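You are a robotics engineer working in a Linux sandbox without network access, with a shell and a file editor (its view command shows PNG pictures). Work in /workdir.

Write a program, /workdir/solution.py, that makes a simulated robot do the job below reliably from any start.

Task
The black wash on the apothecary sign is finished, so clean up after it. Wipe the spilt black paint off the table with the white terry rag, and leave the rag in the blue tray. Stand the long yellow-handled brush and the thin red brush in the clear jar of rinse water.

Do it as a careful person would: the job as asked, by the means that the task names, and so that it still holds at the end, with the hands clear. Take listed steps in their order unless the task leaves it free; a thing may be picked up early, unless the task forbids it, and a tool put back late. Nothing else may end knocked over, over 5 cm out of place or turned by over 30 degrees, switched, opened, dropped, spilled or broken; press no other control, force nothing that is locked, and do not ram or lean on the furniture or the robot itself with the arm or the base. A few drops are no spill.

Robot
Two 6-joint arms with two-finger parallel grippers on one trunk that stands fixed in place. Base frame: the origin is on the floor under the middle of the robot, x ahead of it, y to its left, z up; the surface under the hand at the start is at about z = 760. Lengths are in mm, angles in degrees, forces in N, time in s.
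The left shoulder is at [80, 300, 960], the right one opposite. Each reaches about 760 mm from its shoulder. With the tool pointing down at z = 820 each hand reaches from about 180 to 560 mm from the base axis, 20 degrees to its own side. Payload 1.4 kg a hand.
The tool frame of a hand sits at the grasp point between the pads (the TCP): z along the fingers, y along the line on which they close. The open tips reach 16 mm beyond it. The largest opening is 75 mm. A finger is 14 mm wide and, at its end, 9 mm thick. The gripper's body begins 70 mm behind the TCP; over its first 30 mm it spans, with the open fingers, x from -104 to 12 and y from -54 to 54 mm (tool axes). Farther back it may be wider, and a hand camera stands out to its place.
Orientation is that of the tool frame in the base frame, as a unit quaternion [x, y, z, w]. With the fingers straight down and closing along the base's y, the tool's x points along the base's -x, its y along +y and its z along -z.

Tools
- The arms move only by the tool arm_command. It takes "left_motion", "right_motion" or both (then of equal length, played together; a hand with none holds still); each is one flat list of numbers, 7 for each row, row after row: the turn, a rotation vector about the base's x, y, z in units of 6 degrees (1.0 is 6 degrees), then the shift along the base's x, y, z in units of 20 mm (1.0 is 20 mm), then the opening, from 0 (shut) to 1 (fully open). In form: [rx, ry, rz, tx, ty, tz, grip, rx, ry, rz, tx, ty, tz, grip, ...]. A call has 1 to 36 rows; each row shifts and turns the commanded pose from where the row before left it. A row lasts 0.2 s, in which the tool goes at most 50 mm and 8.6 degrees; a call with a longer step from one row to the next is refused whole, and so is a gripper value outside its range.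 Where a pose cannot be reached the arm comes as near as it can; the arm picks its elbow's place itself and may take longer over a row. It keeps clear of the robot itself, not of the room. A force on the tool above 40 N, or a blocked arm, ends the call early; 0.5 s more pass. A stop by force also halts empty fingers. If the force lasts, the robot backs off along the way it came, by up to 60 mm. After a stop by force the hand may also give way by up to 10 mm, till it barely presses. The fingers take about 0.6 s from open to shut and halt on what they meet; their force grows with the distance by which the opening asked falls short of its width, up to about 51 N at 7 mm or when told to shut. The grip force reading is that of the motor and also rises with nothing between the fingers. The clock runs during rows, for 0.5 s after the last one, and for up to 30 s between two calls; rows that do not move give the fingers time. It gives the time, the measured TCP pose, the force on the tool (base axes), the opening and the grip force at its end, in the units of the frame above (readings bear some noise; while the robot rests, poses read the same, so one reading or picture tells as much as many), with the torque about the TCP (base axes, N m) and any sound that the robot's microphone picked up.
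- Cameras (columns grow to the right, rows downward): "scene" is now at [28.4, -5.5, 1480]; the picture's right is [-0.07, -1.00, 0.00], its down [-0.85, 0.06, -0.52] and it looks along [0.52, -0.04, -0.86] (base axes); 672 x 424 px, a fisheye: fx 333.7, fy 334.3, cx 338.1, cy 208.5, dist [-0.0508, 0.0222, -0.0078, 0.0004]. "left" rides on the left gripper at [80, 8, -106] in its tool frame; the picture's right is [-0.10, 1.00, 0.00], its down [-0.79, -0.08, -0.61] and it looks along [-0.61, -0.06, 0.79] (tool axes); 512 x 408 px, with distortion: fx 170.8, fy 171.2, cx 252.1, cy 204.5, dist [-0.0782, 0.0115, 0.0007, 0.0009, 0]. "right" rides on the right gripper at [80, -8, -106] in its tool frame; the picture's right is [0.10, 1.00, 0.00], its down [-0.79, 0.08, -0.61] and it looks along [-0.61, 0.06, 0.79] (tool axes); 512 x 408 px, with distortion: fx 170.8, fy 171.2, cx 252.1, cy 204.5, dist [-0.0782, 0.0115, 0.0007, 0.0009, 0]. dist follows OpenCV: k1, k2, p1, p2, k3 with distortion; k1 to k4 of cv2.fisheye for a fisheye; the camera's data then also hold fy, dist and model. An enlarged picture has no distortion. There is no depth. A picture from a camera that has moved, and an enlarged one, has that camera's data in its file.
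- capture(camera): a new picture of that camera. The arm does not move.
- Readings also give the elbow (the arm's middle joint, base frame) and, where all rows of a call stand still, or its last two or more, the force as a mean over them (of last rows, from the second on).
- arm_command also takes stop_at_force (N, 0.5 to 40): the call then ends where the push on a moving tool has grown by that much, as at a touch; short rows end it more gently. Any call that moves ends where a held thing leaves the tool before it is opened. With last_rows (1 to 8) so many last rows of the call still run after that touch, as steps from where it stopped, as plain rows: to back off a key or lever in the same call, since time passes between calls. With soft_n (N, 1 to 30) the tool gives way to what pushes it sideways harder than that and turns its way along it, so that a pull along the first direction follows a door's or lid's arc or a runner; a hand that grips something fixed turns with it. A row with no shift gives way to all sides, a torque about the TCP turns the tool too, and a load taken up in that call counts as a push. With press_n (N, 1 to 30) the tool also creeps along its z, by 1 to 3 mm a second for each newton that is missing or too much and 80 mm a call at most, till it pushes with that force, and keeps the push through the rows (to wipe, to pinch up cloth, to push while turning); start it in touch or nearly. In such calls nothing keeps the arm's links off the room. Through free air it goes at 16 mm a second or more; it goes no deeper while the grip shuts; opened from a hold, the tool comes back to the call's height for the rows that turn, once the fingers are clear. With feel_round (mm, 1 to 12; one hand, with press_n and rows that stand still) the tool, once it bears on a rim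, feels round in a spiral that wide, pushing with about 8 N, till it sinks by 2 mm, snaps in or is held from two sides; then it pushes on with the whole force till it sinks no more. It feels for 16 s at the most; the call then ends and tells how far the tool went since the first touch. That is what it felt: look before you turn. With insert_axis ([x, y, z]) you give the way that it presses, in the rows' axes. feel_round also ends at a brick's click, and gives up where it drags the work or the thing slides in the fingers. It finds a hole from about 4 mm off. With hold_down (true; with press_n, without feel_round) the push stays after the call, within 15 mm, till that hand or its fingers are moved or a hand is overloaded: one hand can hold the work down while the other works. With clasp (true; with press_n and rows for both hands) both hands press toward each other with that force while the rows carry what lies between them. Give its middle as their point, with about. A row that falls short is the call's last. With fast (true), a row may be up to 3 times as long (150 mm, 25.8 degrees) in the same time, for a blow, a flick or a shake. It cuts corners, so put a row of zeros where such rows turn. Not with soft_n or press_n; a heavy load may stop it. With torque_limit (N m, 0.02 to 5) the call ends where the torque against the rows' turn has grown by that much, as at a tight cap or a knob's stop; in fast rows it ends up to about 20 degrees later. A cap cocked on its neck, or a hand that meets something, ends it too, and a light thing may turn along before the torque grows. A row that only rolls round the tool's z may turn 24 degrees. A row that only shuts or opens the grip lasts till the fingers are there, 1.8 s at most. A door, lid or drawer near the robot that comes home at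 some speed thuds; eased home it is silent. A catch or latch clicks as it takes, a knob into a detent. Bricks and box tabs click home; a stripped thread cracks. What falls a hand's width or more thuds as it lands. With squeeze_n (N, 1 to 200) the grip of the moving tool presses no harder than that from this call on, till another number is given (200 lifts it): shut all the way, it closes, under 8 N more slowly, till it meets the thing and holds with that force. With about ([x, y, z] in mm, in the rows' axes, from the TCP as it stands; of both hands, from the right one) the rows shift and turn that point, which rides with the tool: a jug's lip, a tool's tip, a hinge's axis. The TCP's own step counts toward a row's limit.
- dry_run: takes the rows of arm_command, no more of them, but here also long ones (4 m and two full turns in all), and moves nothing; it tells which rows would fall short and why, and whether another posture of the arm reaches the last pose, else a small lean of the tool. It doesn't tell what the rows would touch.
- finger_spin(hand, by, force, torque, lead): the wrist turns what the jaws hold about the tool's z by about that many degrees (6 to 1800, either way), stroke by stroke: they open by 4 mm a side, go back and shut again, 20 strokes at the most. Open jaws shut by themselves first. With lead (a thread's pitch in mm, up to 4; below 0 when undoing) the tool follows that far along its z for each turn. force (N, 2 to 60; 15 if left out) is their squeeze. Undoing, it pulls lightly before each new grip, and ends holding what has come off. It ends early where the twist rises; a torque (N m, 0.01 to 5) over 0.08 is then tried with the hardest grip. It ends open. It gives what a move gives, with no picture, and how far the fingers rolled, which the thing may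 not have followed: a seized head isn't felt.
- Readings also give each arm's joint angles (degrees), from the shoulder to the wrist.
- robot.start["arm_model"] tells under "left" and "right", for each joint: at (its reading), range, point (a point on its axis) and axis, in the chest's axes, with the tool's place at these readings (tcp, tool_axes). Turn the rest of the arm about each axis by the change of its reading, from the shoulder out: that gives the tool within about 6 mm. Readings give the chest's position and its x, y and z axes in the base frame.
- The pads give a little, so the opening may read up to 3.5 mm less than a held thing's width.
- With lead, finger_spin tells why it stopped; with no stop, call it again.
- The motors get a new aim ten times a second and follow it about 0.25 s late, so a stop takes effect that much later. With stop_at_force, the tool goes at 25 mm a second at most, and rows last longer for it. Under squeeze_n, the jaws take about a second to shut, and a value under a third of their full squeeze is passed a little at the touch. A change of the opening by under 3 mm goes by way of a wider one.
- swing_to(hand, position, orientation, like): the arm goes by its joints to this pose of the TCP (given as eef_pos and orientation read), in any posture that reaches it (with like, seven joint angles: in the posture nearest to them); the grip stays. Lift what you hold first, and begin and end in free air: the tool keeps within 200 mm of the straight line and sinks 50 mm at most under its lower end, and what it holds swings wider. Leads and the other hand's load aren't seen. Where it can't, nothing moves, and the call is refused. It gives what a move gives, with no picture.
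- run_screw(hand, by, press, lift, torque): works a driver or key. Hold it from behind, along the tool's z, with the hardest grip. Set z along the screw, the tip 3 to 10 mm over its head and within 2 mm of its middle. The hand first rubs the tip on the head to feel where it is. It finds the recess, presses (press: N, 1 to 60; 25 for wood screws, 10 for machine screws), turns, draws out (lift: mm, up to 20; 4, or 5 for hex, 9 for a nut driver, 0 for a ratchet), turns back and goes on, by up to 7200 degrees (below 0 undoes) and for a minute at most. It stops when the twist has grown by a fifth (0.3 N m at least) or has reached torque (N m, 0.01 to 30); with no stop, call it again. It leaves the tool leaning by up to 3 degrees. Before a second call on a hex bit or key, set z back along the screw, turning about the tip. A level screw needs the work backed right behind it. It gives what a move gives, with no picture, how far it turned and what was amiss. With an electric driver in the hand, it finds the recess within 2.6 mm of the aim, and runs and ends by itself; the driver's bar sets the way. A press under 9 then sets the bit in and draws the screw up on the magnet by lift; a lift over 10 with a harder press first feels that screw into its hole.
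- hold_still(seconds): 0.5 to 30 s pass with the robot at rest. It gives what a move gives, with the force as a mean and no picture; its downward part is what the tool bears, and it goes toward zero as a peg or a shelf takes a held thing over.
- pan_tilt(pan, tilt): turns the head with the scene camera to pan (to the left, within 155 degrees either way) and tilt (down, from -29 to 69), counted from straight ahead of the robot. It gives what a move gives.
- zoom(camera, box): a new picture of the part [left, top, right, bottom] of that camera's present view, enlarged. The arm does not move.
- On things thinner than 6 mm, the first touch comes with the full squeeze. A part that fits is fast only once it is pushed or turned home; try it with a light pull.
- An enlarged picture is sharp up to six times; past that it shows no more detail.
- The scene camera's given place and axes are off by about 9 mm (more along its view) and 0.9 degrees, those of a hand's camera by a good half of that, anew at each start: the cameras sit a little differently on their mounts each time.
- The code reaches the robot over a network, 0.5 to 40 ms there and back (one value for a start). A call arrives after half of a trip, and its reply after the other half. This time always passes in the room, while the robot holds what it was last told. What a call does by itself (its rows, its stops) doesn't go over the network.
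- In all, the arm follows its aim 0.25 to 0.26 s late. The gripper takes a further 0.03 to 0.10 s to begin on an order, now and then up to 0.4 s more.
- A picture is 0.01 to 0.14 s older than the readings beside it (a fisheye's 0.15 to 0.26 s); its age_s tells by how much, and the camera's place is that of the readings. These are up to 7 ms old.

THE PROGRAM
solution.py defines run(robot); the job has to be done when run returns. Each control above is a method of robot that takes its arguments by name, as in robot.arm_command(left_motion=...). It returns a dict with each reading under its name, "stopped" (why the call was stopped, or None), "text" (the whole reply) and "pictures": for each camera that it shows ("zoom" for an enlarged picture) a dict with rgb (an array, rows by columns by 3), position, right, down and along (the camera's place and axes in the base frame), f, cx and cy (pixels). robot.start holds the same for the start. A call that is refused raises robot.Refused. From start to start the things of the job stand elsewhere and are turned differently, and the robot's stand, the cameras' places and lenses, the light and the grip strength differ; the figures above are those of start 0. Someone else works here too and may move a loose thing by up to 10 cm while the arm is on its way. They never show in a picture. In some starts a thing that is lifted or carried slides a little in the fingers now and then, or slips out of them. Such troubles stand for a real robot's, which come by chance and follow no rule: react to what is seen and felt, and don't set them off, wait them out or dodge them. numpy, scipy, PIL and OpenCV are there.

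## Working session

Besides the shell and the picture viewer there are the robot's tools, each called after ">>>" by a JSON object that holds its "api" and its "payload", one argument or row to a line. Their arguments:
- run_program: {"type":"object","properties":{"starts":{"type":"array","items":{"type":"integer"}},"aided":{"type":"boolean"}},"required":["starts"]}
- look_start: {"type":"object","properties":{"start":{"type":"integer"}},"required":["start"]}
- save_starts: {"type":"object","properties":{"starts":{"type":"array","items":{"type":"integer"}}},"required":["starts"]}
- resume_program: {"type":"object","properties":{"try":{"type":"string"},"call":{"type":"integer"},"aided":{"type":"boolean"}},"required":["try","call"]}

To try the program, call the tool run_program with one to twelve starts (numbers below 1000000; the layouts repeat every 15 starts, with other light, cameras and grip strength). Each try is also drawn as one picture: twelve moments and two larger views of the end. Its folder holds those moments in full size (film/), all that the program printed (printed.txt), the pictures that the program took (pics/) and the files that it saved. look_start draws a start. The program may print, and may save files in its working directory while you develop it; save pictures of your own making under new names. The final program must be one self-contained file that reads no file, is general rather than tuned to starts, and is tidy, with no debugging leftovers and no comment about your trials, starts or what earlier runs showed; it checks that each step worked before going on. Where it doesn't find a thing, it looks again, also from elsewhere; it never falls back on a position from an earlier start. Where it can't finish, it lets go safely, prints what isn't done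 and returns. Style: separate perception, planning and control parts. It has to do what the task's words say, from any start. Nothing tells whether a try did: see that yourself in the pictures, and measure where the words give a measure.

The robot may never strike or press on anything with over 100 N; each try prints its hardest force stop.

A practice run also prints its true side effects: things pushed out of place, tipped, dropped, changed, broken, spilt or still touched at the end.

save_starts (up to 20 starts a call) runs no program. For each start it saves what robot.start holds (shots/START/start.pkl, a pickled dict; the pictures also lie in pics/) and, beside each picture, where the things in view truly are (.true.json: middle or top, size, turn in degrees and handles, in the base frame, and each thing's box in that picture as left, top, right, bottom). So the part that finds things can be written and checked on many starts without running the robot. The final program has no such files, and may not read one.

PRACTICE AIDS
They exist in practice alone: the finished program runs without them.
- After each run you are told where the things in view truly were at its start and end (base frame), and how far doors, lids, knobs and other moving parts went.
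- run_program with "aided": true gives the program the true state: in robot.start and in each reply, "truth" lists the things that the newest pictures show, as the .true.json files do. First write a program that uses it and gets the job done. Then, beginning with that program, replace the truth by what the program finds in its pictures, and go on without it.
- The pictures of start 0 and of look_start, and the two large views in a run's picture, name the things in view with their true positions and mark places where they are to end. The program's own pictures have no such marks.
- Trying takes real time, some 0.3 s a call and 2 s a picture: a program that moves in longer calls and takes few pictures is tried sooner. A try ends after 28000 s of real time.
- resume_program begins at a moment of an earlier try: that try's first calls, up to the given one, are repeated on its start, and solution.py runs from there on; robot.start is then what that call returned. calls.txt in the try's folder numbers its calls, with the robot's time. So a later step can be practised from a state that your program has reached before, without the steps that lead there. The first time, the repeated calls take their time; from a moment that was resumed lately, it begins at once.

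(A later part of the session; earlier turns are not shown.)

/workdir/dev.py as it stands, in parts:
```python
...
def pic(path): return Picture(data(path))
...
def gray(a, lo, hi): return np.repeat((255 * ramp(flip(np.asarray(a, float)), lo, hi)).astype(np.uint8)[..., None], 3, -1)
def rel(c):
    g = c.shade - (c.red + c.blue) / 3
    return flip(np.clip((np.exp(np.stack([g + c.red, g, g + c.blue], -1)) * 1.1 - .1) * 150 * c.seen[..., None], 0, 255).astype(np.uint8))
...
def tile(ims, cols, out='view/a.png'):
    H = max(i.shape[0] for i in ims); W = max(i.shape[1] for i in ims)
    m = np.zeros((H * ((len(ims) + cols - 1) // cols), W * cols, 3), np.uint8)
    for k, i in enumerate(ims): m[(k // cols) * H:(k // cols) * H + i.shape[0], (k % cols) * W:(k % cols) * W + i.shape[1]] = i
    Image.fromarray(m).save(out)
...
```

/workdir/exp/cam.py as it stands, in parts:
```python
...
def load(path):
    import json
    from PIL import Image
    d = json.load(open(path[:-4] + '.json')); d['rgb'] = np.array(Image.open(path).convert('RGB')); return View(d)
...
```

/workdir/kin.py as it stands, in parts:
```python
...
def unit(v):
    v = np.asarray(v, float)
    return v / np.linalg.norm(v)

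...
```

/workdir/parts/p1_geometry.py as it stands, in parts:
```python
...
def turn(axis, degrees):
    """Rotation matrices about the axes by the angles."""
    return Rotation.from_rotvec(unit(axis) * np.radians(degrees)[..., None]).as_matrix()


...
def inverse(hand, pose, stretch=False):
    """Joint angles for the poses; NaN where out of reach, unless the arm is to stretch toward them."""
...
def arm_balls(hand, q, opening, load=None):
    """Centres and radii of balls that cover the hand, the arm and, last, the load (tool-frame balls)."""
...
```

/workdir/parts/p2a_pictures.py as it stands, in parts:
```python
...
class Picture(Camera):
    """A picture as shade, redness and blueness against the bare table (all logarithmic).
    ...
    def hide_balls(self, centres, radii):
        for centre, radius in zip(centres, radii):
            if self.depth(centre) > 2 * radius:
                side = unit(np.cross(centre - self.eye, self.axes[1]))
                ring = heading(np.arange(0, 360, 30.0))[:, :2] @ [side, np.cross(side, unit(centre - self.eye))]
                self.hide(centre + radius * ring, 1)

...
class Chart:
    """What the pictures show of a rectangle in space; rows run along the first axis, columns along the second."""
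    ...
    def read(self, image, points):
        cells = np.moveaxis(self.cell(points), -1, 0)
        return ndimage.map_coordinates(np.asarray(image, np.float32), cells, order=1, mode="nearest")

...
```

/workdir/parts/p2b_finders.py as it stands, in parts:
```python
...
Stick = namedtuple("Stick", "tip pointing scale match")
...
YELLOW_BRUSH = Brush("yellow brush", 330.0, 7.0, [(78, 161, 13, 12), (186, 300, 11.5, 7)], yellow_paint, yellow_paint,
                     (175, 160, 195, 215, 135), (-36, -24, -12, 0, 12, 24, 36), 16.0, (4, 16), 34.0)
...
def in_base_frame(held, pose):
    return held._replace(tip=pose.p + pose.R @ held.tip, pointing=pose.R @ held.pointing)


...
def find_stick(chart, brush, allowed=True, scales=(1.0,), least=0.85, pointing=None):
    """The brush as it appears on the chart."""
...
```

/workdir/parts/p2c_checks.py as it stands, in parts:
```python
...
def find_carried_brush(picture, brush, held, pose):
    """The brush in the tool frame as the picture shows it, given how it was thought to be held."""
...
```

```bash
cd /workdir && cat parts/p3_planning.py
```

```text
# ======================================================================================
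# Planning: hand poses and routes that keep clear of what is on the table
# ======================================================================================

CLUTTER_HEIGHT = 45.0
BRUSH_OPENING, RAG_OPENING, RAG_RELEASE = 34.0, 66.0, 48.0
RAG_LOAD = np.array([[0.0, 0.0, 45.0, 55.0]])
ENTRY_HEIGHT = JAR_HEIGHT + 50.0
# What laying a brush down and taking it anew costs over the poses that it needs, and a cost not worth trying.
RELAY_COST, HOPELESS = 1.5, 25.0

# The hand goes to hover first, and from there in a straight line to pose.
Move = namedtuple("Move", "hand hover pose cost")
NO_MOVE = Move(None, None, None, np.inf)
# Ways for a brush to lie on the table, and the cost of getting it from there into the jar.
Places = namedtuple("Places", "tips pointing cost")


def parked(hand):
    return np.array([85.0 * SIDE[hand], 10.0, 100.0, 62.0, 0.0, 0.0])


def shortfall(value, least, wanted):
    """A cost that is 0 from the wanted value up, 1 at the least one, and endless below."""
    return np.where(value < least, np.inf, ramp(value, wanted, least) ** 2)


def cheapest(hand, hover, pose, cost):
    i = np.argmin(cost)
    return Move(hand, Pose(hover.p[i], hover.R[i]), Pose(pose.p[i], pose.R[i]), cost[i])


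def displaced(move, shift):
    return move._replace(hover=shifted(move.hover, shift), pose=shifted(move.pose, shift))


def brush_load(brush, held):
    """Balls along a brush that is given in the tool frame."""
    centres = brush_points(brush, held)
    return np.c_[centres, np.full(len(centres), 8.0)]


class Table:
    """What is known of the table and the things on it, and how far balls in space are from them."""

    def __init__(self):
        self.eye = self.ground = self.spill = None
        self.mishaps = []  # hands and their joint angles where something went wrong, to be tried otherwise
        self.forget()

    def forget(self):
        """Drop what is known of the things that can move."""
        self.jar = self.tray = self.rag = None
        self.lying, self.standing = {}, {}

    def set_jar(self, jar):
        """The brushes that stand in the jar go with it."""
        self.standing = {brush: stick._replace(tip=stick.tip + jar - self.jar)
                         for brush, stick in self.standing.items()}
        self.jar = jar

    def knows(self, thing):
        if isinstance(thing, Brush):
            return thing in self.lying or thing in self.standing
        return getattr(self, thing) is not None

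    def jar_gap(self, centres, radii):
        if self.jar is None:
            return np.full(centres.shape[:-1], np.inf)
        beside = np.linalg.norm(centres[..., :2] - self.jar[:2], axis=-1) - JAR_RADIUS
        above = centres[..., 2] - TABLE_Z - JAR_HEIGHT
        return np.hypot(np.maximum(beside, 0), np.maximum(above, 0)) + np.minimum(np.maximum(beside, above), 0) - radii

    def tray_gap(self, centres, radii):
        if self.tray is None:
            return np.full(centres.shape[:-1], np.inf)
        above = np.maximum(centres[..., 2] - TABLE_Z - TRAY_HEIGHT, 0)
        return np.hypot(beyond_walls(self.tray, centres), above) - radii

    def brush_gap(self, centres, radii):
        gaps = [segment_distance(centres, *brush_points(*item)[[0, -1]]) - 7 for item in self.standing.items()]
        return np.min(gaps + [np.full(centres.shape[:-1], np.inf)], axis=0) - radii

    def clutter_gap(self, centres, radii):
        beside = 0.0 if self.ground is None else self.ground.chart.read(self.ground.room, centres)
        return np.hypot(beside, np.maximum(centres[..., 2] - TABLE_Z - CLUTTER_HEIGHT, 0)) - radii

    def overhang(self, points):
        """How far the points are from lying well over the table."""
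        return np.maximum(50 - self.ground.chart.read(self.ground.inland, points), 0)

    def sight_gap(self, centres, radii, points):
        """For each of the points, how far the balls are from hiding it."""
        return np.array([(segment_distance(centres, self.eye, point) - radii).min(-1) for point in points])


def body_gap(hand, centres, radii):
    """The distance to the robot's own shoulder plate, its mast and the other arm's shoulder."""
    plate = np.linalg.norm(np.maximum(np.abs(centres - [0, 0, 900]) - [145, 405, 25], 0), axis=-1)
    plate = np.where(np.linalg.norm(centres - arm_base(hand), axis=-1) < 130, np.inf, plate)
    mast = segment_distance(centres, 900 * UP, 1500 * UP) - 50
    other = arm_base(hand) * [1, -1, 1]
    shoulder = segment_distance(centres, other, other + 260 * UP) - 70
    return np.minimum(plate, np.minimum(mast, shoulder)) - radii


def free_air(table, hand, centres, radii):
    """The least distance of the balls from anything that they could strike on their way."""
    gaps = [table.jar_gap(centres, radii), table.brush_gap(centres, radii), body_gap(hand, centres, radii),
            centres[..., 2] - TABLE_Z - CLUTTER_HEIGHT - radii]
    return np.min(gaps, axis=0).min(-1)


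def pose_cost(table, hand, poses, opening, load=None, touching=False, at_jar=False, sight=()):
    """How awkward each of the poses is; endless where the arm can't take it or would strike something."""
    q = inverse(hand, poses)
    cost = shortfall(joint_margin(q), 0, 16)
    usable = np.isfinite(cost)
    if not usable.any():
        return cost
    centres, radii = arm_balls(hand, q[usable], opening)
    height = (centres[..., 2] - TABLE_Z - radii)[:, FINGER_BALLS if touching else 0:]
    penalty = shortfall(height.min(1), 8, 35) + shortfall(body_gap(hand, centres, radii).min(1), 5, 40)
    penalty += 2 * shortfall(table.jar_gap(centres, radii).min(1), *((6, 25) if at_jar else (14, 50)))
    penalty += shortfall(table.brush_gap(centres, radii).min(1), 4, 36)
    penalty += shortfall(table.tray_gap(centres, radii).min(1), 2, 20)
    penalty += 1.5 * ramp(table.clutter_gap(centres, radii).min(1), 25, -10) ** 2
    for q_then in (q_then for hand_then, q_then in table.mishaps if hand_then == hand):
        penalty += ramp(np.abs(q[usable] - q_then).max(1), 14, 6)
    if len(sight):
        penalty += 3 * ramp(table.sight_gap(centres, radii, sight).min(0), 35, -10) ** 2
    if load is not None:
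        centres, radii = place_balls(Pose(poses.p[usable], poses.R[usable]), load)
        penalty += 0.5 * ramp(table.brush_gap(centres, radii).min(1), 20, -10) ** 2
        if not at_jar:
            penalty += shortfall(table.jar_gap(centres, radii).min(1), -8, 20)
    cost[usable] += penalty
    return cost


def plan_route(table, hand, start, goal, opening, load):
    """Corners in joint space between which the arm and its load stay clear; None if there are none."""

    def balls_and_gap(q):
        centres, radii = arm_balls(hand, q, opening, load)
        return centres, free_air(table, hand, centres, radii)

    end_balls, end_gaps = balls_and_gap(np.array([start, goal]))

    def judge(routes):
        share = np.linspace(0, 1, 24)[:, None]
        q = (routes[:, :-1, None] * (1 - share) + routes[:, 1:, None] * share).reshape(len(routes), -1, 6)
        centres, gap = balls_and_gap(q)
        wanted = np.full(gap.shape, 40.0)
        for balls, end_gap in zip(end_balls, end_gaps):
            wanted = np.minimum(wanted, end_gap - 2 + 0.25 * np.linalg.norm(centres - balls, axis=-1).max(-1))
        cost = np.linalg.norm(np.diff(centres, axis=1), axis=-1).max(-1).sum(1)
        if load is not None:
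            cost += 10 * table.overhang(centres[:, :, -len(load):].mean(2)).mean(1)
        lack = np.maximum(wanted - gap, 0).max(1)
        best = np.argmin(cost + 60 * lack)
        return routes[best], lack[best]

    best, lack = judge(np.array([[start, goal]]))
    random = np.random.default_rng(0)
    for corners, spread in ((1, 8), (1, 20), (2, 15), (2, 30), (2, 50)):
        if lack < 3:
            break
        share = np.sort(random.uniform(0, 1, (200, corners, 1)), axis=1)
        between = start + share * (goal - start) + random.normal(0, spread, (200, corners, 6))
        routes = np.concatenate([np.tile(start, (200, 1, 1)), np.clip(between, JOINT_LOW + 4, JOINT_HIGH - 4),
                                 np.tile(goal, (200, 1, 1))], axis=1)
        best, lack = min((best, lack), judge(routes), key=lambda judged: judged[1])
    return best if lack < 22 else None


def plan_wait(table, hand, q, opening, load, sight):
    """Joint angles at which the arm keeps its load over the table but hides few of the points."""
    base, raised = combinations(np.arange(-70, 71, 7), (0, 8, 16, 24))
    options = np.tile(q, (len(base), 1))
    options[:, 0], options[:, 1] = base, np.maximum(q[1] - raised, JOINT_LOW[1] + 4)
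    centres, radii = arm_balls(hand, options, opening, load)
    cost = 8 * ramp(free_air(table, hand, centres, radii), 35, -30)
    cost += 6 * np.mean(ramp(table.sight_gap(centres, radii, sight), 80, -10) ** 2, axis=0)
    cost += table.overhang(centres[:, -len(load):].mean(1)) / 25 + np.abs(options - q).sum(1) / 300
    return options[np.argmin(cost)]


def plan_lookouts(table, hand):
    """Joint angles at which the hand's camera looks down on the table from free air."""
    options = np.array([[base, 0.0, 92.0, 80.0, 0.0, 0.0] for base in SIDE[hand] * np.array([20, -35])])
    return options[free_air(table, hand, *arm_balls(hand, options, FULL_OPENING)) > 30]


def hand_down(facing, tilt, side=0.0):
    """Orientations with the fingers down, tipped toward the level direction facing and then about it."""
    z = -UP * np.cos(np.radians(tilt))[..., None] + facing * np.sin(np.radians(tilt))[..., None]
    y = np.cross(UP, facing) + 0 * z
    return turn(facing + 0 * z, side + 0 * tilt) @ np.stack([np.cross(y, z), y, z], -1)


def fingertips_at(points, R):
    return Pose(points - FINGER_TIP * R[..., 2], R)


def backed_off(poses, distance):
    return Pose(poses.p - distance * poses.R[..., 2], poses.R)


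def plan_pinch(table, hand):
    """Where to pinch the rag: near its middle and, if it lies spread out, with the fingers closing along it."""
    rag, steps = table.rag, np.arange(-24, 25, 12)
    sides = np.array([rag.axis, np.cross(UP, rag.axis)])
    spread_out = ramp(np.divide(*np.std(rag.points @ sides.T, axis=0)), 1.15, 1.6)
    facing, tilt, along, across = combinations(np.arange(0, 360, 10), np.arange(-16, 45, 4), steps, steps)
    R = hand_down(heading(azimuth(rag.axis) + facing), tilt)
    poses = fingertips_at(rag.middle + np.c_[along, across] @ sides + 6 * UP, R)
    hovers = backed_off(poses, 110)
    cost = (tilt / 60) ** 2 + (along ** 2 + across ** 2) / 22 ** 2
    cost += spread_out * (4 * np.cos(np.radians(facing)) ** 2 + (along / 18) ** 2)
    cost += 6 * ramp(table.tray_gap(*place_balls(poses, hand_balls(hand, RAG_OPENING))).min(1), 24, 4) ** 2
    cost += pose_cost(table, hand, poses, RAG_OPENING, touching=True) + pose_cost(table, hand, hovers, RAG_OPENING) / 2
    return cheapest(hand, hovers, poses, cost)


def rag_in_hand(rag, pose):
    """Where the middle of the rag will hang, in the tool frame, once it is pinched from this pose."""
    return (rag.middle - 14 * UP - pose.p) @ pose.R * [1, 0, 1]


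def plan_wipe(table, hand):
    """A Move that sets the rag on the middle of the spill, with room for strokes all round."""
    facing, tilt = combinations(np.arange(-180, 180, 10), np.arange(0, 46, 4))
    poses = fingertips_at(table.spill.middle + 10 * UP, hand_down(heading(facing), tilt))
    hovers = backed_off(shifted(poses, 30 * UP), 80)
    cost = (tilt / 50) ** 2 + pose_cost(table, hand, hovers, 10.0, RAG_LOAD) / 2
    for shift in 45 * heading(np.arange(0, 360, 45.0)):
        cost += pose_cost(table, hand, shifted(poses, shift), 10.0, RAG_LOAD, touching=True) / 4
    return cheapest(hand, hovers, poses, cost)


def plan_zigzag(table, stain, way, margin):
    """The corners of strokes over the stain and a margin round it; they stop short of other things."""
    sides = np.array([way, np.cross(UP, way)])
    half = np.minimum(np.abs((stain.points - stain.middle) @ sides.T).max(0) + margin, 50) + (6, 0)
    lanes = np.linspace(-1, 1, int(half[1] / 3.5) + 2)
    ends = half * np.c_[(-1) ** np.arange(len(lanes)) * np.sqrt(1 - 0.6 * lanes ** 2), lanes] @ sides
    points = stain.middle + np.linspace(0.05, 1, 20)[:, None, None] * ends
    room = np.minimum(table.ground.chart.read(table.ground.room, points) + 15, table.tray_gap(points, 0))
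    return stain.middle + ends * np.cumprod(room > min(40, room[0].min() - 8), axis=0).mean(0)[:, None]


def plan_strokes(table, stain, rounds_done):
    """Two zigzags, as shifts from the spill's middle: a close one to take up the paint, and a wider one across it.

    Paint left on one side of the spill shows that the hand works off to the other, so they move toward that side.
    """
    origin = table.spill.middle - min(0.3 + 0.4 * rounds_done, 1.4) * (stain.middle - table.spill.middle)
    margin = 14.0 + 4 * rounds_done
    return [plan_zigzag(table, stain, stain.axis, margin - 8) - origin,
            plan_zigzag(table, stain, np.cross(UP, stain.axis), margin) - origin]


def plan_stow(table, hand, middle):
    """Where to set the rag, its middle given in the tool frame, in the tray; its halves fall along the tray."""
    half_turn, twist, tilt = combinations((90, 270), np.arange(-90, 90, 7.5), np.arange(-20, 46, 3))
    R = hand_down(heading(azimuth(table.tray.axis) + half_turn + twist), tilt)
    poses = fingertips_at(table.tray.middle - (R @ (middle - FINGER_TIP * UP)) * [1, 1, 0] + 32 * UP, R)
    hovers = shifted(poses, 100 * UP)
    cost = 1.5 * np.sin(np.radians(twist)) ** 2 + (tilt / 40) ** 2
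    cost += pose_cost(table, hand, poses, RAG_RELEASE, touching=True) + pose_cost(table, hand, hovers, 10.0, RAG_LOAD)
    return cheapest(hand, hovers, poses, cost)


def grasp_poses(tips, pointing, hold, flip, tilt, side):
    """Poses astride lying brushes, so far from their tips, with the fingertips on the table.

    The fingers are tipped toward the bristles by tilt and across the brush by side. The hand's camera is over
    the handle's end where flip is 1, and over the bristles where it is -1.
    """
    R = hand_down(flip * pointing, flip * tilt + 0 * side, side)
    places = tips - hold * pointing + 0 * R[..., 2]
    return fingertips_at(places + (places[:, 2:] - TABLE_Z) / -R[:, 2, 2:] * R[..., 2], R)


def plan_grasps(table, brush, stick):
    """The ways of taking the lying brush, the easiest first."""
    side, moves = np.linspace(-brush.side_tilt, brush.side_tilt, 9), []
    for hand, hold, flip, tilt in product(HANDS, brush.holds, (1, -1), brush.tilts):
        poses = grasp_poses(stick.tip, stick.pointing, hold, flip, tilt, side)
        hovers = backed_off(poses, 55)
        cost = 1.5 * (side / brush.side_tilt) ** 2 + (tilt / 35) ** 2 + ((hold - brush.holds[0]) / 60) ** 2
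        # The elbow is to keep some reach in reserve for what the hand's camera finds.
        cost += 2 * ramp(inverse(hand, poses, stretch=True)[:, 2], 72, 28) ** 2
        cost += pose_cost(table, hand, poses, BRUSH_OPENING, touching=True)
        moves.append(cheapest(hand, hovers, poses, cost + pose_cost(table, hand, hovers, BRUSH_OPENING) / 2))
    return sorted((move for move in moves if move.cost < HOPELESS), key=lambda move: move.cost)


def plan_stand(table, hand, brush, held, now=None):
    """How to lower a brush, given in the tool frame, through the jar's mouth to its floor."""
    spin, lean, veer, drop = combinations(np.arange(0, 360, 12), (8, 14), (-90, -45, 0, 45, 90, 180), brush.drops)
    way = heading(spin + veer)
    pointing = -UP * np.cos(np.radians(lean))[:, None] - way * np.sin(np.radians(lean))[:, None]

    def frame(first, second):
        second = unit(second - dot(first, second)[..., None] * first)
        return np.stack([first, second, np.cross(first, second)], -1)

    R = frame(pointing, heading(spin)) @ frame(held.pointing, UP).T
    foot = table.jar + (JAR_FLOOR + drop)[:, None] * UP - way * (55 * np.tan(np.radians(lean)))[:, None]
    poses = Pose(foot - R @ held.tip, R)
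    hovers = Pose(table.jar + ENTRY_HEIGHT * UP - R @ held.tip, R)
    sight = [table.jar + (ENTRY_HEIGHT + height) * UP for height in (0, 50, 100)]
    load = brush_load(brush, held)
    cost = ((drop - brush.drops[0]) / 16) ** 2 + (veer / 180) ** 2 + 0.2 * (lean / 14) ** 2
    # Seen from the side, the hand hides little and any pivoting of the brush shows.
    away = unit((table.jar - table.eye) * [1, 1, 0])
    cost += 1.2 * (heading(spin) @ away) ** 2
    if not table.standing:
        # The first brush is to lean away from the robot, out of the way of the hand that brings the second.
        cost += 0.8 * (1 - way @ away)
    if now is not None:
        cost += np.linalg.norm(rotation_vector(R @ now.R.T), axis=-1) / 30
    cost += pose_cost(table, hand, poses, brush.release, load, at_jar=True)
    cost += pose_cost(table, hand, hovers, 10.0, load, at_jar=True, sight=sight)
    cost += pose_cost(table, hand, plan_withdrawal(poses), brush.release, at_jar=True) / 2
    return cheapest(hand, hovers, poses, cost)


def plan_withdrawal(poses):
    return shifted(backed_off(poses, 65), 20 * UP)


def resting_places(table, brush):
    """Where the brush could lie in plain view on the bare table."""
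    x, y, bearing = combinations(np.arange(260, 601, 30), np.arange(-480, 481, 30), np.arange(0, 360, 15))
    pointing = heading(bearing)
    tips = np.c_[x, y, np.full(len(x), TABLE_Z + brush.lying_height)] + 0.5 * brush.length * pointing
    points = tips[:, None] - np.linspace(0, brush.length, 12)[:, None] * pointing[:, None]
    rooms = [table.ground.chart.read(room, points) for room in (table.ground.room, table.ground.inland)]
    rooms += [table.jar_gap(points + share * (table.eye - points), 0) for share in (0, 0.08, 0.16)]
    rooms += [segment_distance(points, *brush_points(other, stick)[[0, -1]]) - 15
              for other, stick in table.lying.items() if other is not brush]
    if table.rag is not None:
        rooms.append(np.linalg.norm(points - table.rag.middle, axis=-1) - 90)
    cost = shortfall(np.min(rooms, axis=0).min(1), 18, 55)
    tips, pointing, cost = (values[np.isfinite(cost)] for values in (tips, pointing, cost))
    onward = np.full(len(tips), HOPELESS)
    for hand, flip, tilt in product(HANDS, (1, -1), (0, 12)) if table.jar is not None and len(tips) else ():
        poses = grasp_poses(tips, pointing, brush.holds[0], flip, tilt, np.zeros(len(tips)))
        held = in_tool_frame(Stick(tips[0], pointing[0], 1.0, 1.0), Pose(poses.p[0], poses.R[0]))
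        grasp = pose_cost(table, hand, poses, BRUSH_OPENING, touching=True)
        grasp += pose_cost(table, hand, backed_off(poses, 55), BRUSH_OPENING) / 2 + (tilt / 35) ** 2
        onward = np.minimum(onward, grasp + plan_stand(table, hand, brush, held).cost)
    return Places(tips, pointing, cost + onward + RELAY_COST)


def plan_lay(table, hand, brush, held, places):
    """How to lay a brush, given in the tool frame, on the best of the places."""
    if not len(places.tips):
        return NO_MOVE
    flip, tilt = -np.sign(held.pointing[0]), np.degrees(np.arcsin(held.pointing[2]))
    poses = grasp_poses(places.tips, places.pointing, dot(held.tip, held.pointing), flip, tilt, 0 * places.cost)
    hovers = shifted(poses, 70 * UP)
    cost = places.cost + pose_cost(table, hand, poses, BRUSH_OPENING, touching=True)
    return cheapest(hand, hovers, poses, cost + pose_cost(table, hand, hovers, 10.0, brush_load(brush, held)) / 2)


def plan_brush(table, brush, stick):
    """The grasp that gets a lying brush into the jar most easily, and where to lay it down first, if need be."""
    grasps = plan_grasps(table, brush, stick)
    best, relay, least = NO_MOVE, None, HOPELESS
    for grasp in grasps:
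        if grasp.cost < least:
            cost = grasp.cost + plan_stand(table, grasp.hand, brush, in_tool_frame(stick, grasp.pose)).cost
            if cost < least:
                best, least = grasp, cost
    if grasps and grasps[0].cost + RELAY_COST < least:
        places = resting_places(table, brush)
        for grasp in grasps[:12]:
            lay = plan_lay(table, grasp.hand, brush, in_tool_frame(stick, grasp.pose), places)
            if grasp.cost + lay.cost < least:
                best, relay, least = grasp, lay, grasp.cost + lay.cost
    return best, relay
```

```bash
cd /workdir && cat parts/p4_control.py; sed -n 222,280p parts/p2b_finders.py
```

```text
# ======================================================================================
# Control: moving the arms and taking pictures
# ======================================================================================

EMPTY_WIDTH = 1.2


class Setback(Exception):
    """Something went other than planned, so it is time to look again."""


class NotFound(Setback):
    """A thing or a way wasn't found; that goes better with the hands empty."""


def between(a, b, share):
    twist = rotation_vector(b.R @ a.R.T)
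    return Pose(a.p + share * (b.p - a.p), turn(twist, share * np.linalg.norm(twist)) @ a.R)


def apart(a, b, mm, degrees):
    """The distance between two poses, in steps of so many millimetres or degrees."""
    return max(np.linalg.norm(b.p - a.p) / mm, np.linalg.norm(rotation_vector(b.R @ a.R.T)) / degrees)


class Arm:
    """One arm.

    aim is the pose it was last told, and pose is where its soft joints have got to. held is what the hand
    holds, and in_hand where that is in the tool frame. way_out is the pose in free air to back out to.
    """

    ROWS_PER_CALL = 36

    def __init__(self, robot, hand):
        self.robot, self.hand = robot, hand
        self.note(robot.start)
        self.aim, self.opening = self.pose, min(self.width, FULL_OPENING)
        self.held = self.in_hand = self.last_held = None
        self.way_out = forward(hand, self.joints - [0, 12, 0, 0, 0, 0])

    def note(self, reply):
        position, orientation = reply[f"{self.hand}_eef_pos"], reply[f"{self.hand}_orientation"]
        self.pose = Pose(np.array(position, float), Rotation.from_quat(orientation).as_matrix())
        self.width = reply[f"{self.hand}_gripper_width"]

    @property
    def joints(self):
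        return inverse(self.hand, self.pose, stretch=True)

    @property
    def load(self):
        if self.held is None:
            return None
        return RAG_LOAD if self.held == "rag" else brush_load(self.held, self.in_hand)

    def follow(self, poses):
        """Play one row for each pose."""
        for first in range(0, len(poses), self.ROWS_PER_CALL):
            rows, aim = [], self.aim
            for pose in poses[first:first + self.ROWS_PER_CALL]:
                rows += [*rotation_vector(pose.R @ aim.R.T) / 6, *(pose.p - aim.p) / 20, self.opening / FULL_OPENING]
                aim = pose
            reply = self.robot.arm_command(**{f"{self.hand}_motion": [float(value) for value in rows]})
            self.note(reply)
            self.aim = self.pose if reply["stopped"] else aim
            if self.held is not None and self.width < EMPTY_WIDTH:
                lost, self.held = self.held, None
                raise Setback(f"the {lost} slipped out of the {self.hand} hand")
            if reply["stopped"]:
                raise Setback(reply["stopped"])

    def glide(self, *corners, mm=15.0):
        """Straight lines through the poses, at so many millimetres a row."""
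        poses = [self.aim]
        for corner in corners:
            start, count = poses[-1], int(apart(poses[-1], corner, mm, 5.0)) + 1
            poses += [between(start, corner, (i + 1) / count) for i in range(count)]
        self.follow(poses[1:])

    def travel(self, table, goal, slack=18.0):
        """Go to these joint angles by a route that keeps clear of everything.

        Ending farther off than the joints' slack explains means that rows fell short, so the aim is set anew.
        """
        start = inverse(self.hand, self.aim, stretch=True)
        route = plan_route(table, self.hand, start, goal, max(self.opening, self.width), self.load)
        if route is None:
            raise Setback(f"there is no clear way for the {self.hand} arm")
        self.way_out = None
        mm, degrees = (40.0, 7.5) if self.held is None else (28.0, 6.0)
        poses = []
        for a, b in zip(route, route[1:]):
            fine = forward(self.hand, np.linspace(a, b, 21))
            pace = max(apart(Pose(*u), Pose(*v), mm, degrees) for u, v in zip(zip(*fine), list(zip(*fine))[1:]))
            count = int(max(20 * pace, np.abs(b - a).max() / degrees)) + 1
            poses += [Pose(*pose) for pose in zip(*forward(self.hand, np.linspace(a, b, count + 1)[1:]))]
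        self.follow(poses + poses[-1:])
        if apart(self.pose, self.aim, slack, slack / 3) > 1:
            self.aim = self.pose
            self.glide(poses[-1])

    def park(self, table):
        if np.abs(self.joints - parked(self.hand)).max() > 8:
            self.travel(table, parked(self.hand), slack=7.0)

    def corrected(self, target, gain=1.0):
        """The aim that makes up for how far the hand is from the target."""
        twist = rotation_vector(target.R @ self.pose.R.T)
        return Pose(self.aim.p + gain * (target.p - self.pose.p),
                    turn(twist, gain * np.linalg.norm(twist)) @ self.aim.R)

    def reach(self, target, mm=15.0):
        """Go straight to the target, and make up for the joints' give, except in height."""
        self.glide(target, mm=mm)
        for _ in range(2):
            level = Pose(np.r_[target.p[:2], self.pose.p[2]], target.R)
            if apart(self.pose, level, 4.0, 2.5) > 1:
                self.glide(self.corrected(level))

    def lower(self, target, beyond, patience=1):
        """Sink toward the target, and up to so far beyond it, till so many steps in a row find the hand held up."""
        step, stalls = 7.0, 0
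        while self.pose.p[2] > target.p[2] - beyond + 2 and stalls < patience and self.pose.p[2] - self.aim.p[2] < 40:
            height = self.pose.p[2]
            aim = self.corrected(Pose(np.r_[target.p[:2], height], target.R), 0.5)
            self.follow([shifted(aim, -step * UP)])
            stalls = stalls + 1 if height - self.pose.p[2] < 0.4 * step else 0

    def touch_down(self, target):
        """Set the fingertips on the table, and take the push off them so that they can slide on it."""
        self.lower(target, 16)
        if self.pose.p[2] > target.p[2] + 7:
            self.lower(target, 16)
        self.follow([shifted(self.aim, 6 * UP)])

    def rub(self, corners):
        """Stroke to and fro, aiming past each corner by as much as the hand last trailed at that end."""
        trails = [np.zeros(3), np.zeros(3)]
        for corner in corners:
            self.glide(shifted(corner, trails[-2]))
            trail = (self.aim.p - self.pose.p) * [1, 1, 0]
            trails.append(unit(trail) * min(np.linalg.norm(trail), 40))

    def grip(self, thing, widest, sink=0.0):
        """Shut the fingers, sinking meanwhile; they open again unless they meet something as thin as the thing."""
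        before, self.opening = self.opening, 0.0
        try:
            self.follow([shifted(self.aim, -share * sink * UP) for share in (0.5, 1, 1, 1, 1)])
            if not EMPTY_WIDTH < self.width < widest:
                raise Setback(f"the fingers missed the {thing}")
        except Setback:
            self.let_go(before)
            raise
        self.held = self.last_held = thing

    def let_go(self, opening):
        self.held = self.last_held = None
        self.opening = opening
        self.follow([self.aim] * 4)

    def back_out(self):
        """Rise off whatever the hand touches, and go straight to the way out."""
        if self.way_out is not None:
            goal, self.way_out = self.way_out, None
            rise = np.clip(goal.p[2] - self.aim.p[2], 0, max(self.pose.p[2] - self.aim.p[2], 0) + 20)
            self.glide(*([shifted(self.aim, rise * UP)] if self.pose.p[2] < TABLE_Z + 80 else []), goal, mm=10.0)


class Eyes:
    """Pictures in which the parts that the robot hides are marked; offset corrects the head camera's place."""

    def __init__(self, robot, arms):
        self.robot, self.arms, self.view, self.offset = robot, arms, None, np.zeros(3)

    def hide_arms(self, picture, loads=True, but=None):
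        for arm in self.arms:
            if arm is not but:
                centres, radii = arm_balls(arm.hand, arm.joints, arm.width, arm.load if loads else None)
                picture.hide_balls(centres, radii + 10)
            if arm.held == "rag":
                picture.hide_balls([arm.pose.p - 40 * UP], [85.0])
        return picture

    def turn_head(self, pan, tilt):
        self.robot.pan_tilt(pan=pan, tilt=tilt)
        self.robot.hold_still(seconds=0.5)

    def overview(self):
        self.view = self.hide_arms(Picture(self.robot.capture(camera="scene")["pictures"]["scene"], self.offset))
        return self.view

    def close_up(self, points, border, loads=True):
        """An enlarged picture of the points and of so many pixels round them."""
        uv = self.view.project(np.asarray(points))
        side = min(np.ptp(uv, axis=0).max() + 2 * border, self.view.size.min())
        corner = np.clip((uv.min(0) + uv.max(0) - side) / 2, 0, self.view.size - side)
        box = [int(value) for value in (*corner, *(corner + side))]
        return self.hide_arms(Picture(self.robot.zoom(camera="scene", box=box)["pictures"]["zoom"], self.offset), loads)

    def table_views(self):
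        """Enlarged pictures of the table's left and right half."""
        self.overview()
        corners = np.array([on_table((x, y)) for x in (200, 760) for y in (-40, 600)])
        return [self.close_up(corners * [1, side, 1], 10) for side in (1, -1)]

    def hand_view(self, arm):
        picture = Picture(self.robot.capture(camera=arm.hand)["pictures"][arm.hand])
        for side in (1, -1):
            tip = [(x, side * (arm.width / 2 + y), FINGER_TIP + 3) for x in (-12, 11) for y in (-4, 13)]
            root = [(x, side * (arm.width / 2 + y), -75) for x in (-80, 14) for y in (-4, 26)]
            picture.hide(arm.pose.p + np.array(tip + root) @ arm.pose.R.T, 2)
        body = np.array(list(product((-104, 16), (-58, 58), (-66, -100))))
        picture.hide(arm.pose.p + body @ arm.pose.R.T, 2)
        return self.hide_arms(picture, but=arm)


            return patch._replace(middle=on_table(patch.middle))
    return None


def strongest_lines(chart, weight, length, count):
    """The middles and directions of the straight stretches that gather most of the weight."""
    points, weights = chart.points[weight > 0.2], weight[weight > 0.2]
    lines, most = [], 0.0
    while len(lines) < count and len(points) > 20:
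        flat, best = (points - chart.corner) @ chart.axes.T, (0,)
        for angle in np.arange(0, 180, 2.0):
            cells = (flat @ turn(UP, angle)[:2, :2] / 3).astype(int)
            low = cells.min(0)
            votes = np.zeros(cells.max(0) - low + 1, np.float32)
            np.add.at(votes, tuple((cells - low).T), weights)
            votes = cv2.boxFilter(votes, -1, (3, int(length / 3)), normalize=False, borderType=cv2.BORDER_CONSTANT)
            if votes.max() > best[0]:
                best = (votes.max(), angle, (np.unravel_index(np.argmax(votes), votes.shape) + low + 0.5) * 3)
        most = max(most, best[0])
        if best[0] < 0.15 * most:
            break
        middle = chart.corner + (turn(UP, best[1])[:2, :2] @ best[2]) @ chart.axes
        way = heading(best[1])[:2] @ chart.axes
        for _ in range(3):
            inside = segment_distance(points, middle - 0.6 * length * way, middle + 0.6 * length * way) < 9
            middle = np.average(points[inside], axis=0, weights=weights[inside])
            way = np.linalg.svd((points[inside] - middle) * np.sqrt(weights[inside, None]), full_matrices=False)[2][0]
        lines.append((middle, way))
        points, weights = points[~inside], weights[~inside]
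    return lines


def match_bands(chart, brush, middle, way, scales, pointing):
    """Slide the brush's bands along a line to where they fit best; both ways round unless the pointing is known."""
    strip = Chart(chart.pictures, middle, (1.2 * brush.length, 15), 1.0, (way, np.cross(np.cross(*chart.axes), way)))
    marks = brush.marks(strip)
    width = np.maximum(marks[:, 7:24].sum(1) - 17 * np.minimum(marks[:, :4].mean(1), marks[:, -4:].mean(1)), 0)
    seen = strip.seen[:, 11:20].all(1)
    width = np.minimum(width, 1.3 * max(band[2] for band in brush.bands))[seen]
    along = dot(strip.points[:, 15] - middle, way)[seen]
    best = Stick(middle, way, 1.0, 0.0)
    for sign, scale in product((1, -1) if pointing is None else [np.sign(dot(way, pointing))], scales):
        tips = np.arange(0, 1.05 * scale * brush.length)
        from_tip = (tips[:, None] - sign * along) / scale
        expected = sum(ramp(from_tip, a - 1.5, a + 1.5) * ramp(from_tip, b + 1.5, b - 1.5)
                       * np.interp(from_tip, (a, b), (wide, narrow)) for a, b, wide, narrow in brush.bands)
        near = (from_tip > -40) & (from_tip < brush.length + 50)
        match = expected @ width / np.sqrt((expected ** 2).sum(1) * (near @ width ** 2) + 1e-6)
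        match *= ramp((expected > 1).sum(1), 15, 45)
        match *= ramp(expected @ width / ((expected ** 2).sum(1) + 1e-6), 0.1, 0.3)
        match -= 0.02 * abs(scale - 1)
        if match.max() > best.match:
            best = Stick(middle + sign * tips[np.argmax(match)] * way, sign * way, scale, match.max())
    return best


def find_stick(chart, brush, allowed=True, scales=(1.0,), least=0.85, pointing=None):
    """The brush as it appears on the chart."""
    paint = brush.handle(chart) * chart.seen
```

```bash
cd /workdir && sed -n 278,305p parts/p2b_finders.py; cat > t50.py <<'E'
exec(open('dev.py').read())
pose = Pose(np.array([511.3, -330.2, 1130.4]), Rotation.from_quat([-0.216, 0.781, 0.222, 0.542]).as_matrix())
held = Stick(np.array([190.7, 0, 49.3]), np.array([.978, 0, .208]), 1., 1.)
P = pic('runs/028_start118/pics/117_zoom.png')
q = inverse('right', pose)
c, r = arm_balls('right', q, 7.7); P.hide_balls(c, r + 10)
brush = YELLOW_BRUSH
ims = []
for pv in (0, -20, -40, -60, 20):
    T = turn(np.array([0., 1, 0]), pv)
    h = held._replace(tip=T @ held.tip, pointing=T @ held.pointing)
    expected = in_base_frame(h, pose)
    across = unit(np.cross(expected.pointing, expected.tip - P.eye))
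    middle = expected.tip - 0.45 * brush.length * expected.pointing
    chart = Chart([P], middle, (0.5 * brush.length + 60, 130), 1.0, (expected.pointing, across))
    seen = find_stick(chart, brush, scales=np.arange(0.6, 1.41, 0.025), least=0., pointing=expected.pointing)
    print(pv, h.pointing * 100, seen, find_carried_brush(P, brush, h, pose))
    ims += [rel(chart), gray(brush.handle(chart) * chart.seen, 0, 1)]
tile(ims, 5)
E
python t50.py
```

```text
def find_stick(chart, brush, allowed=True, scales=(1.0,), least=0.85, pointing=None):
    """The brush as it appears on the chart."""
    paint = brush.handle(chart) * chart.seen
    thin = (paint - chart.morph(paint, cv2.MORPH_OPEN, 10)) * allowed
    length = brush.bands[-1][1] - max(brush.bands[0][0], 49)
    sticks = [match_bands(chart, brush, *line, scales, pointing) for line in strongest_lines(chart, thin, length, 3)]
    best = max(sticks, key=lambda stick: stick.match, default=None)
    return best if best is not None and best.match > least else None


def find_lying_brush(pictures, middle, half, brush, jar):
    """The brush on the table; one that seems to lie right through the jar is rather standing in it."""
    chart = Chart(pictures, on_table(middle, brush.lying_height), half, 1.5)
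    stick = find_stick(chart, brush, table_top(chart), (0.96, 0.98, 1.0, 1.02, 1.04))
    if stick and jar is not None and segment_distance(jar, *brush_points(brush, stick)[[0, -1]]) < JAR_RADIUS - 15:
        return None
    return stick


0 [97.8  0.  20.8] Stick(tip=array([ 546.9, -236. ,  973.6]), pointing=array([ 0.1,  0.4, -0.9]), scale=np.float64(0.8500000000000002), match=np.float64(0.9661445667337225)) Stick(tip=array([149.2,   2. , 153.8]), pointing=array([ 0.8, -0. ,  0.6]), scale=1.0, match=np.float64(0.9661445667337225))
-20 [84.8  0.  53. ] Stick(tip=array([ 572.8, -248.7,  949.9]), pointing=array([ 0.2,  0.3, -0.9]), scale=np.float64(0.9500000000000003), match=np.float64(0.9681015176483834)) Stick(tip=array([147. ,   4.6, 154.3]), pointing=array([ 0.8, -0. ,  0.6]), scale=1.0, match=np.float64(0.9681015176483834))
-40 [61.5  0.  78.8] Stick(tip=array([ 582.4, -254.1,  942.2]), pointing=array([ 0.2,  0.3, -0.9]), scale=np.float64(0.9750000000000003), match=np.float64(0.9691500502985276)) Stick(tip=array([145.,   4., 156.]), pointing=array([ 0.7, -0. ,  0.7]), scale=1.0, match=np.float64(0.9691500502985276))
-60 [30.9  0.  95.1] Stick(tip=array([ 566.3, -245.6,  956.4]), pointing=array([ 0.2,  0.4, -0.9]), scale=np.float64(0.9000000000000002), match=np.float64(0.9671779716771)) Stick(tip=array([143.5,   2.9, 158.3]), pointing=array([ 0.7, -0. ,  0.7]), scale=1.0, match=np.float64(0.9671779716771))
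20 [ 99.    0.  -13.9] Stick(tip=array([ 522.8, -223.8,  995.1]), pointing=array([-0. ,  0.5, -0.8]), scale=np.float64(0.7750000000000001), match=np.float64(0.9650243878138325)) Stick(tip=array([151.8,  -0.2, 153.5]), pointing=array([ 0.8, -0. ,  0.6]), scale=1.0, match=np.float64(0.9650243878138325))
```

View /workdir/view/a.png

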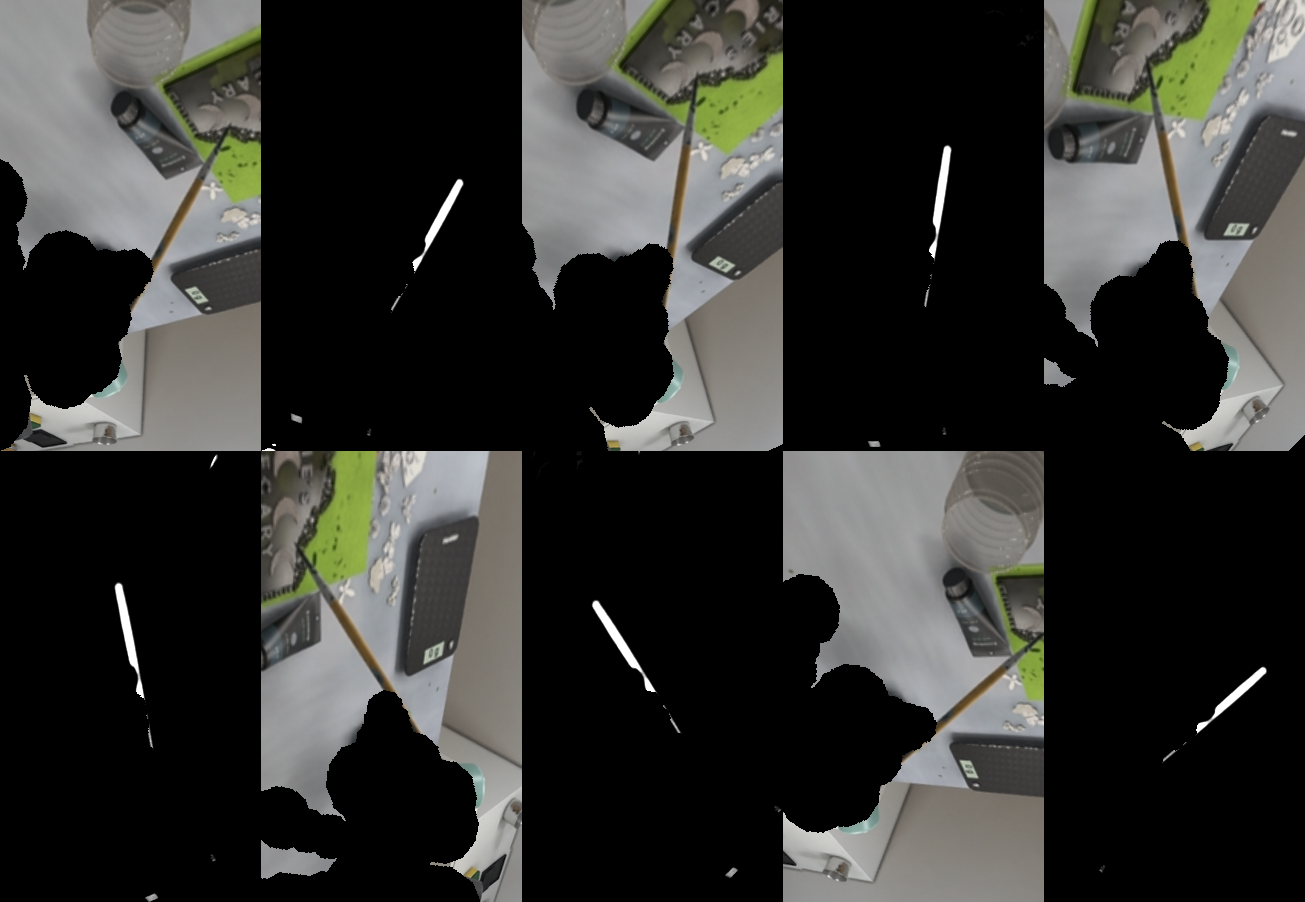

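```bash
cd /workdir && cat > solution.py <<'E'
import pickle
def run(robot):
    pickle.dump(robot.start, open('start.pkl', 'wb'))
    print({k: list(v) for k, v in robot.start['pictures'].items()})
E
```

```text
(no output)
```

>>> {"api": "resume_program", "payload": {
  "try": "025_start118",
  "call": 93
}}

```text
start 118: the program ran to its end; ended at 150 s after 0 calls; force stops 0; side effects: brush is still touched; picture: runs/030_start118/film.png
truly, at the start (base frame, mm): terry rag middle [657.0, 30.0, 769.0]; sorting tray top [323.0, -186.0, 762.0], turned 87.0 degrees; flat paint brush middle [588.0, -396.0, 767.0], turned 63.0 degrees; water jar middle [480.0, -310.0, 825.0], turned -90.0 degrees; detail brush middle [426.0, 15.0, 763.0], turned -157.0 degrees; sorting tray middle [323.0, -186.0, 772.0], turned 90.0 degrees; tube cap middle [548.0, 342.0, 784.0], turned 93.0 degrees; tube cap middle [553.0, 445.0, 784.0], turned 87.0 degrees; lamp black paint tube middle [631.0, 346.0, 773.0], turned 93.0 degrees; tube cap middle [543.0, 513.0, 784.0], turned 92.0 degrees; tube cap middle [627.0, -425.0, 784.0], turned 92.0 degrees; antique gold paint tube middle [636.0, 440.0, 773.0], turned 87.0 degrees; copper paint tube middle [626.0, 517.0, 773.0], turned 92.0 degrees; pearl grey paint tube middle [710.0, -423.0, 773.0], turned 92.0 degrees; tube cap middle [548.0, 600.0, 784.0], turned 90.0 degrees; apothecary sign middle [736.0, -211.0, 766.0], turned -90.0 degrees
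truly, at the end (base frame, mm): terry rag middle [314.0, -217.0, 774.0]; sorting tray top [323.0, -186.0, 762.0], turned 87.0 degrees; flat paint brush middle [538.0, -304.0, 1083.0], turned 55.0 degrees; water jar middle [480.0, -310.0, 825.0], turned -90.0 degrees; detail brush middle [426.0, 15.0, 763.0], turned -157.0 degrees; tube cap middle [627.0, -425.0, 784.0], turned 92.0 degrees; pearl grey paint tube middle [710.0, -423.0, 773.0], turned 92.0 degrees; apothecary sign middle [738.0, -210.0, 766.0], turned -89.0 degrees; sorting tray middle [323.0, -186.0, 772.0], turned 90.0 degrees; felt sheet middle [762.0, -217.0, 761.0]
{'zoom': ['position', 'right', 'down', 'along', 'f', 'cx', 'cy', 'age_s', 'rgb']}
```

```bash
cd /workdir && ls runs/030_start118 runs/030_start118/pics | head -30; cat > t51.py <<'E'
exec(open('dev.py').read())
pose = Pose(np.array([511.3, -330.2, 1130.4]), Rotation.from_quat([-0.216, 0.781, 0.222, 0.542]).as_matrix())
held = Stick(np.array([190.7, 0, 49.3]), np.array([.978, 0, .208]), 1., 1.)
D = pickle.load(open(glob.glob('runs/030_start118/**/start.pkl', recursive=True)[0], 'rb'))['pictures']['zoom']
P = Picture(D)
q = inverse('right', pose)
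c, r = arm_balls('right', q, 7.7); P.hide_balls(c, r + 10)
brush = YELLOW_BRUSH
ims = [cv2.resize(P.rgb, (450, 450))]
for pv in (0, -20, -40):
    T = turn(np.array([0., 1, 0]), pv)
    h = held._replace(tip=T @ held.tip, pointing=T @ held.pointing)
    expected = in_base_frame(h, pose)
    across = unit(np.cross(expected.pointing, expected.tip - P.eye))
    middle = expected.tip - 0.45 * brush.length * expected.pointing
    chart = Chart([P], middle, (0.5 * brush.length + 60, 130), 1.0, (expected.pointing, across))
    seen = find_stick(chart, brush, scales=np.arange(0.6, 1.41, 0.025), least=0., pointing=expected.pointing)
    print(pv, h.pointing * 100, seen, find_carried_brush(P, brush, h, pose))
    ims += [rel(chart), gray(brush.handle(chart) * chart.seen, 0, 1)]
tile(ims, 4)
E
python t51.py
```

```text
runs/030_start118:
calls.txt
film
film.png
pics
printed.txt
solution.py
start.pkl

runs/030_start118/pics:
116_zoom.json
116_zoom.png
0 [97.8  0.  20.8] Stick(tip=array([ 546.7, -236. ,  972.8]), pointing=array([ 0.1,  0.4, -0.9]), scale=np.float64(0.8500000000000002), match=np.float64(0.9694943946126404)) Stick(tip=array([150. ,   2.1, 153.8]), pointing=array([ 0.8, -0. ,  0.6]), scale=1.0, match=np.float64(0.9694943946126404))
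-20 [84.8  0.  53. ] Stick(tip=array([ 572.4, -249.1,  950. ]), pointing=array([ 0.2,  0.3, -0.9]), scale=np.float64(0.9500000000000003), match=np.float64(0.9715986596897499)) Stick(tip=array([147. ,   4.4, 153.8]), pointing=array([ 0.8, -0. ,  0.6]), scale=1.0, match=np.float64(0.9715986596897499))
-40 [61.5  0.  78.8] Stick(tip=array([ 582.7, -253.5,  939.6]), pointing=array([ 0.2,  0.3, -0.9]), scale=np.float64(1.0000000000000004), match=np.float64(0.9720273789677053)) Stick(tip=array([144.3,   7.1, 153.9]), pointing=array([ 0.8, -0. ,  0.7]), scale=1.0, match=np.float64(0.9720273789677053))
```

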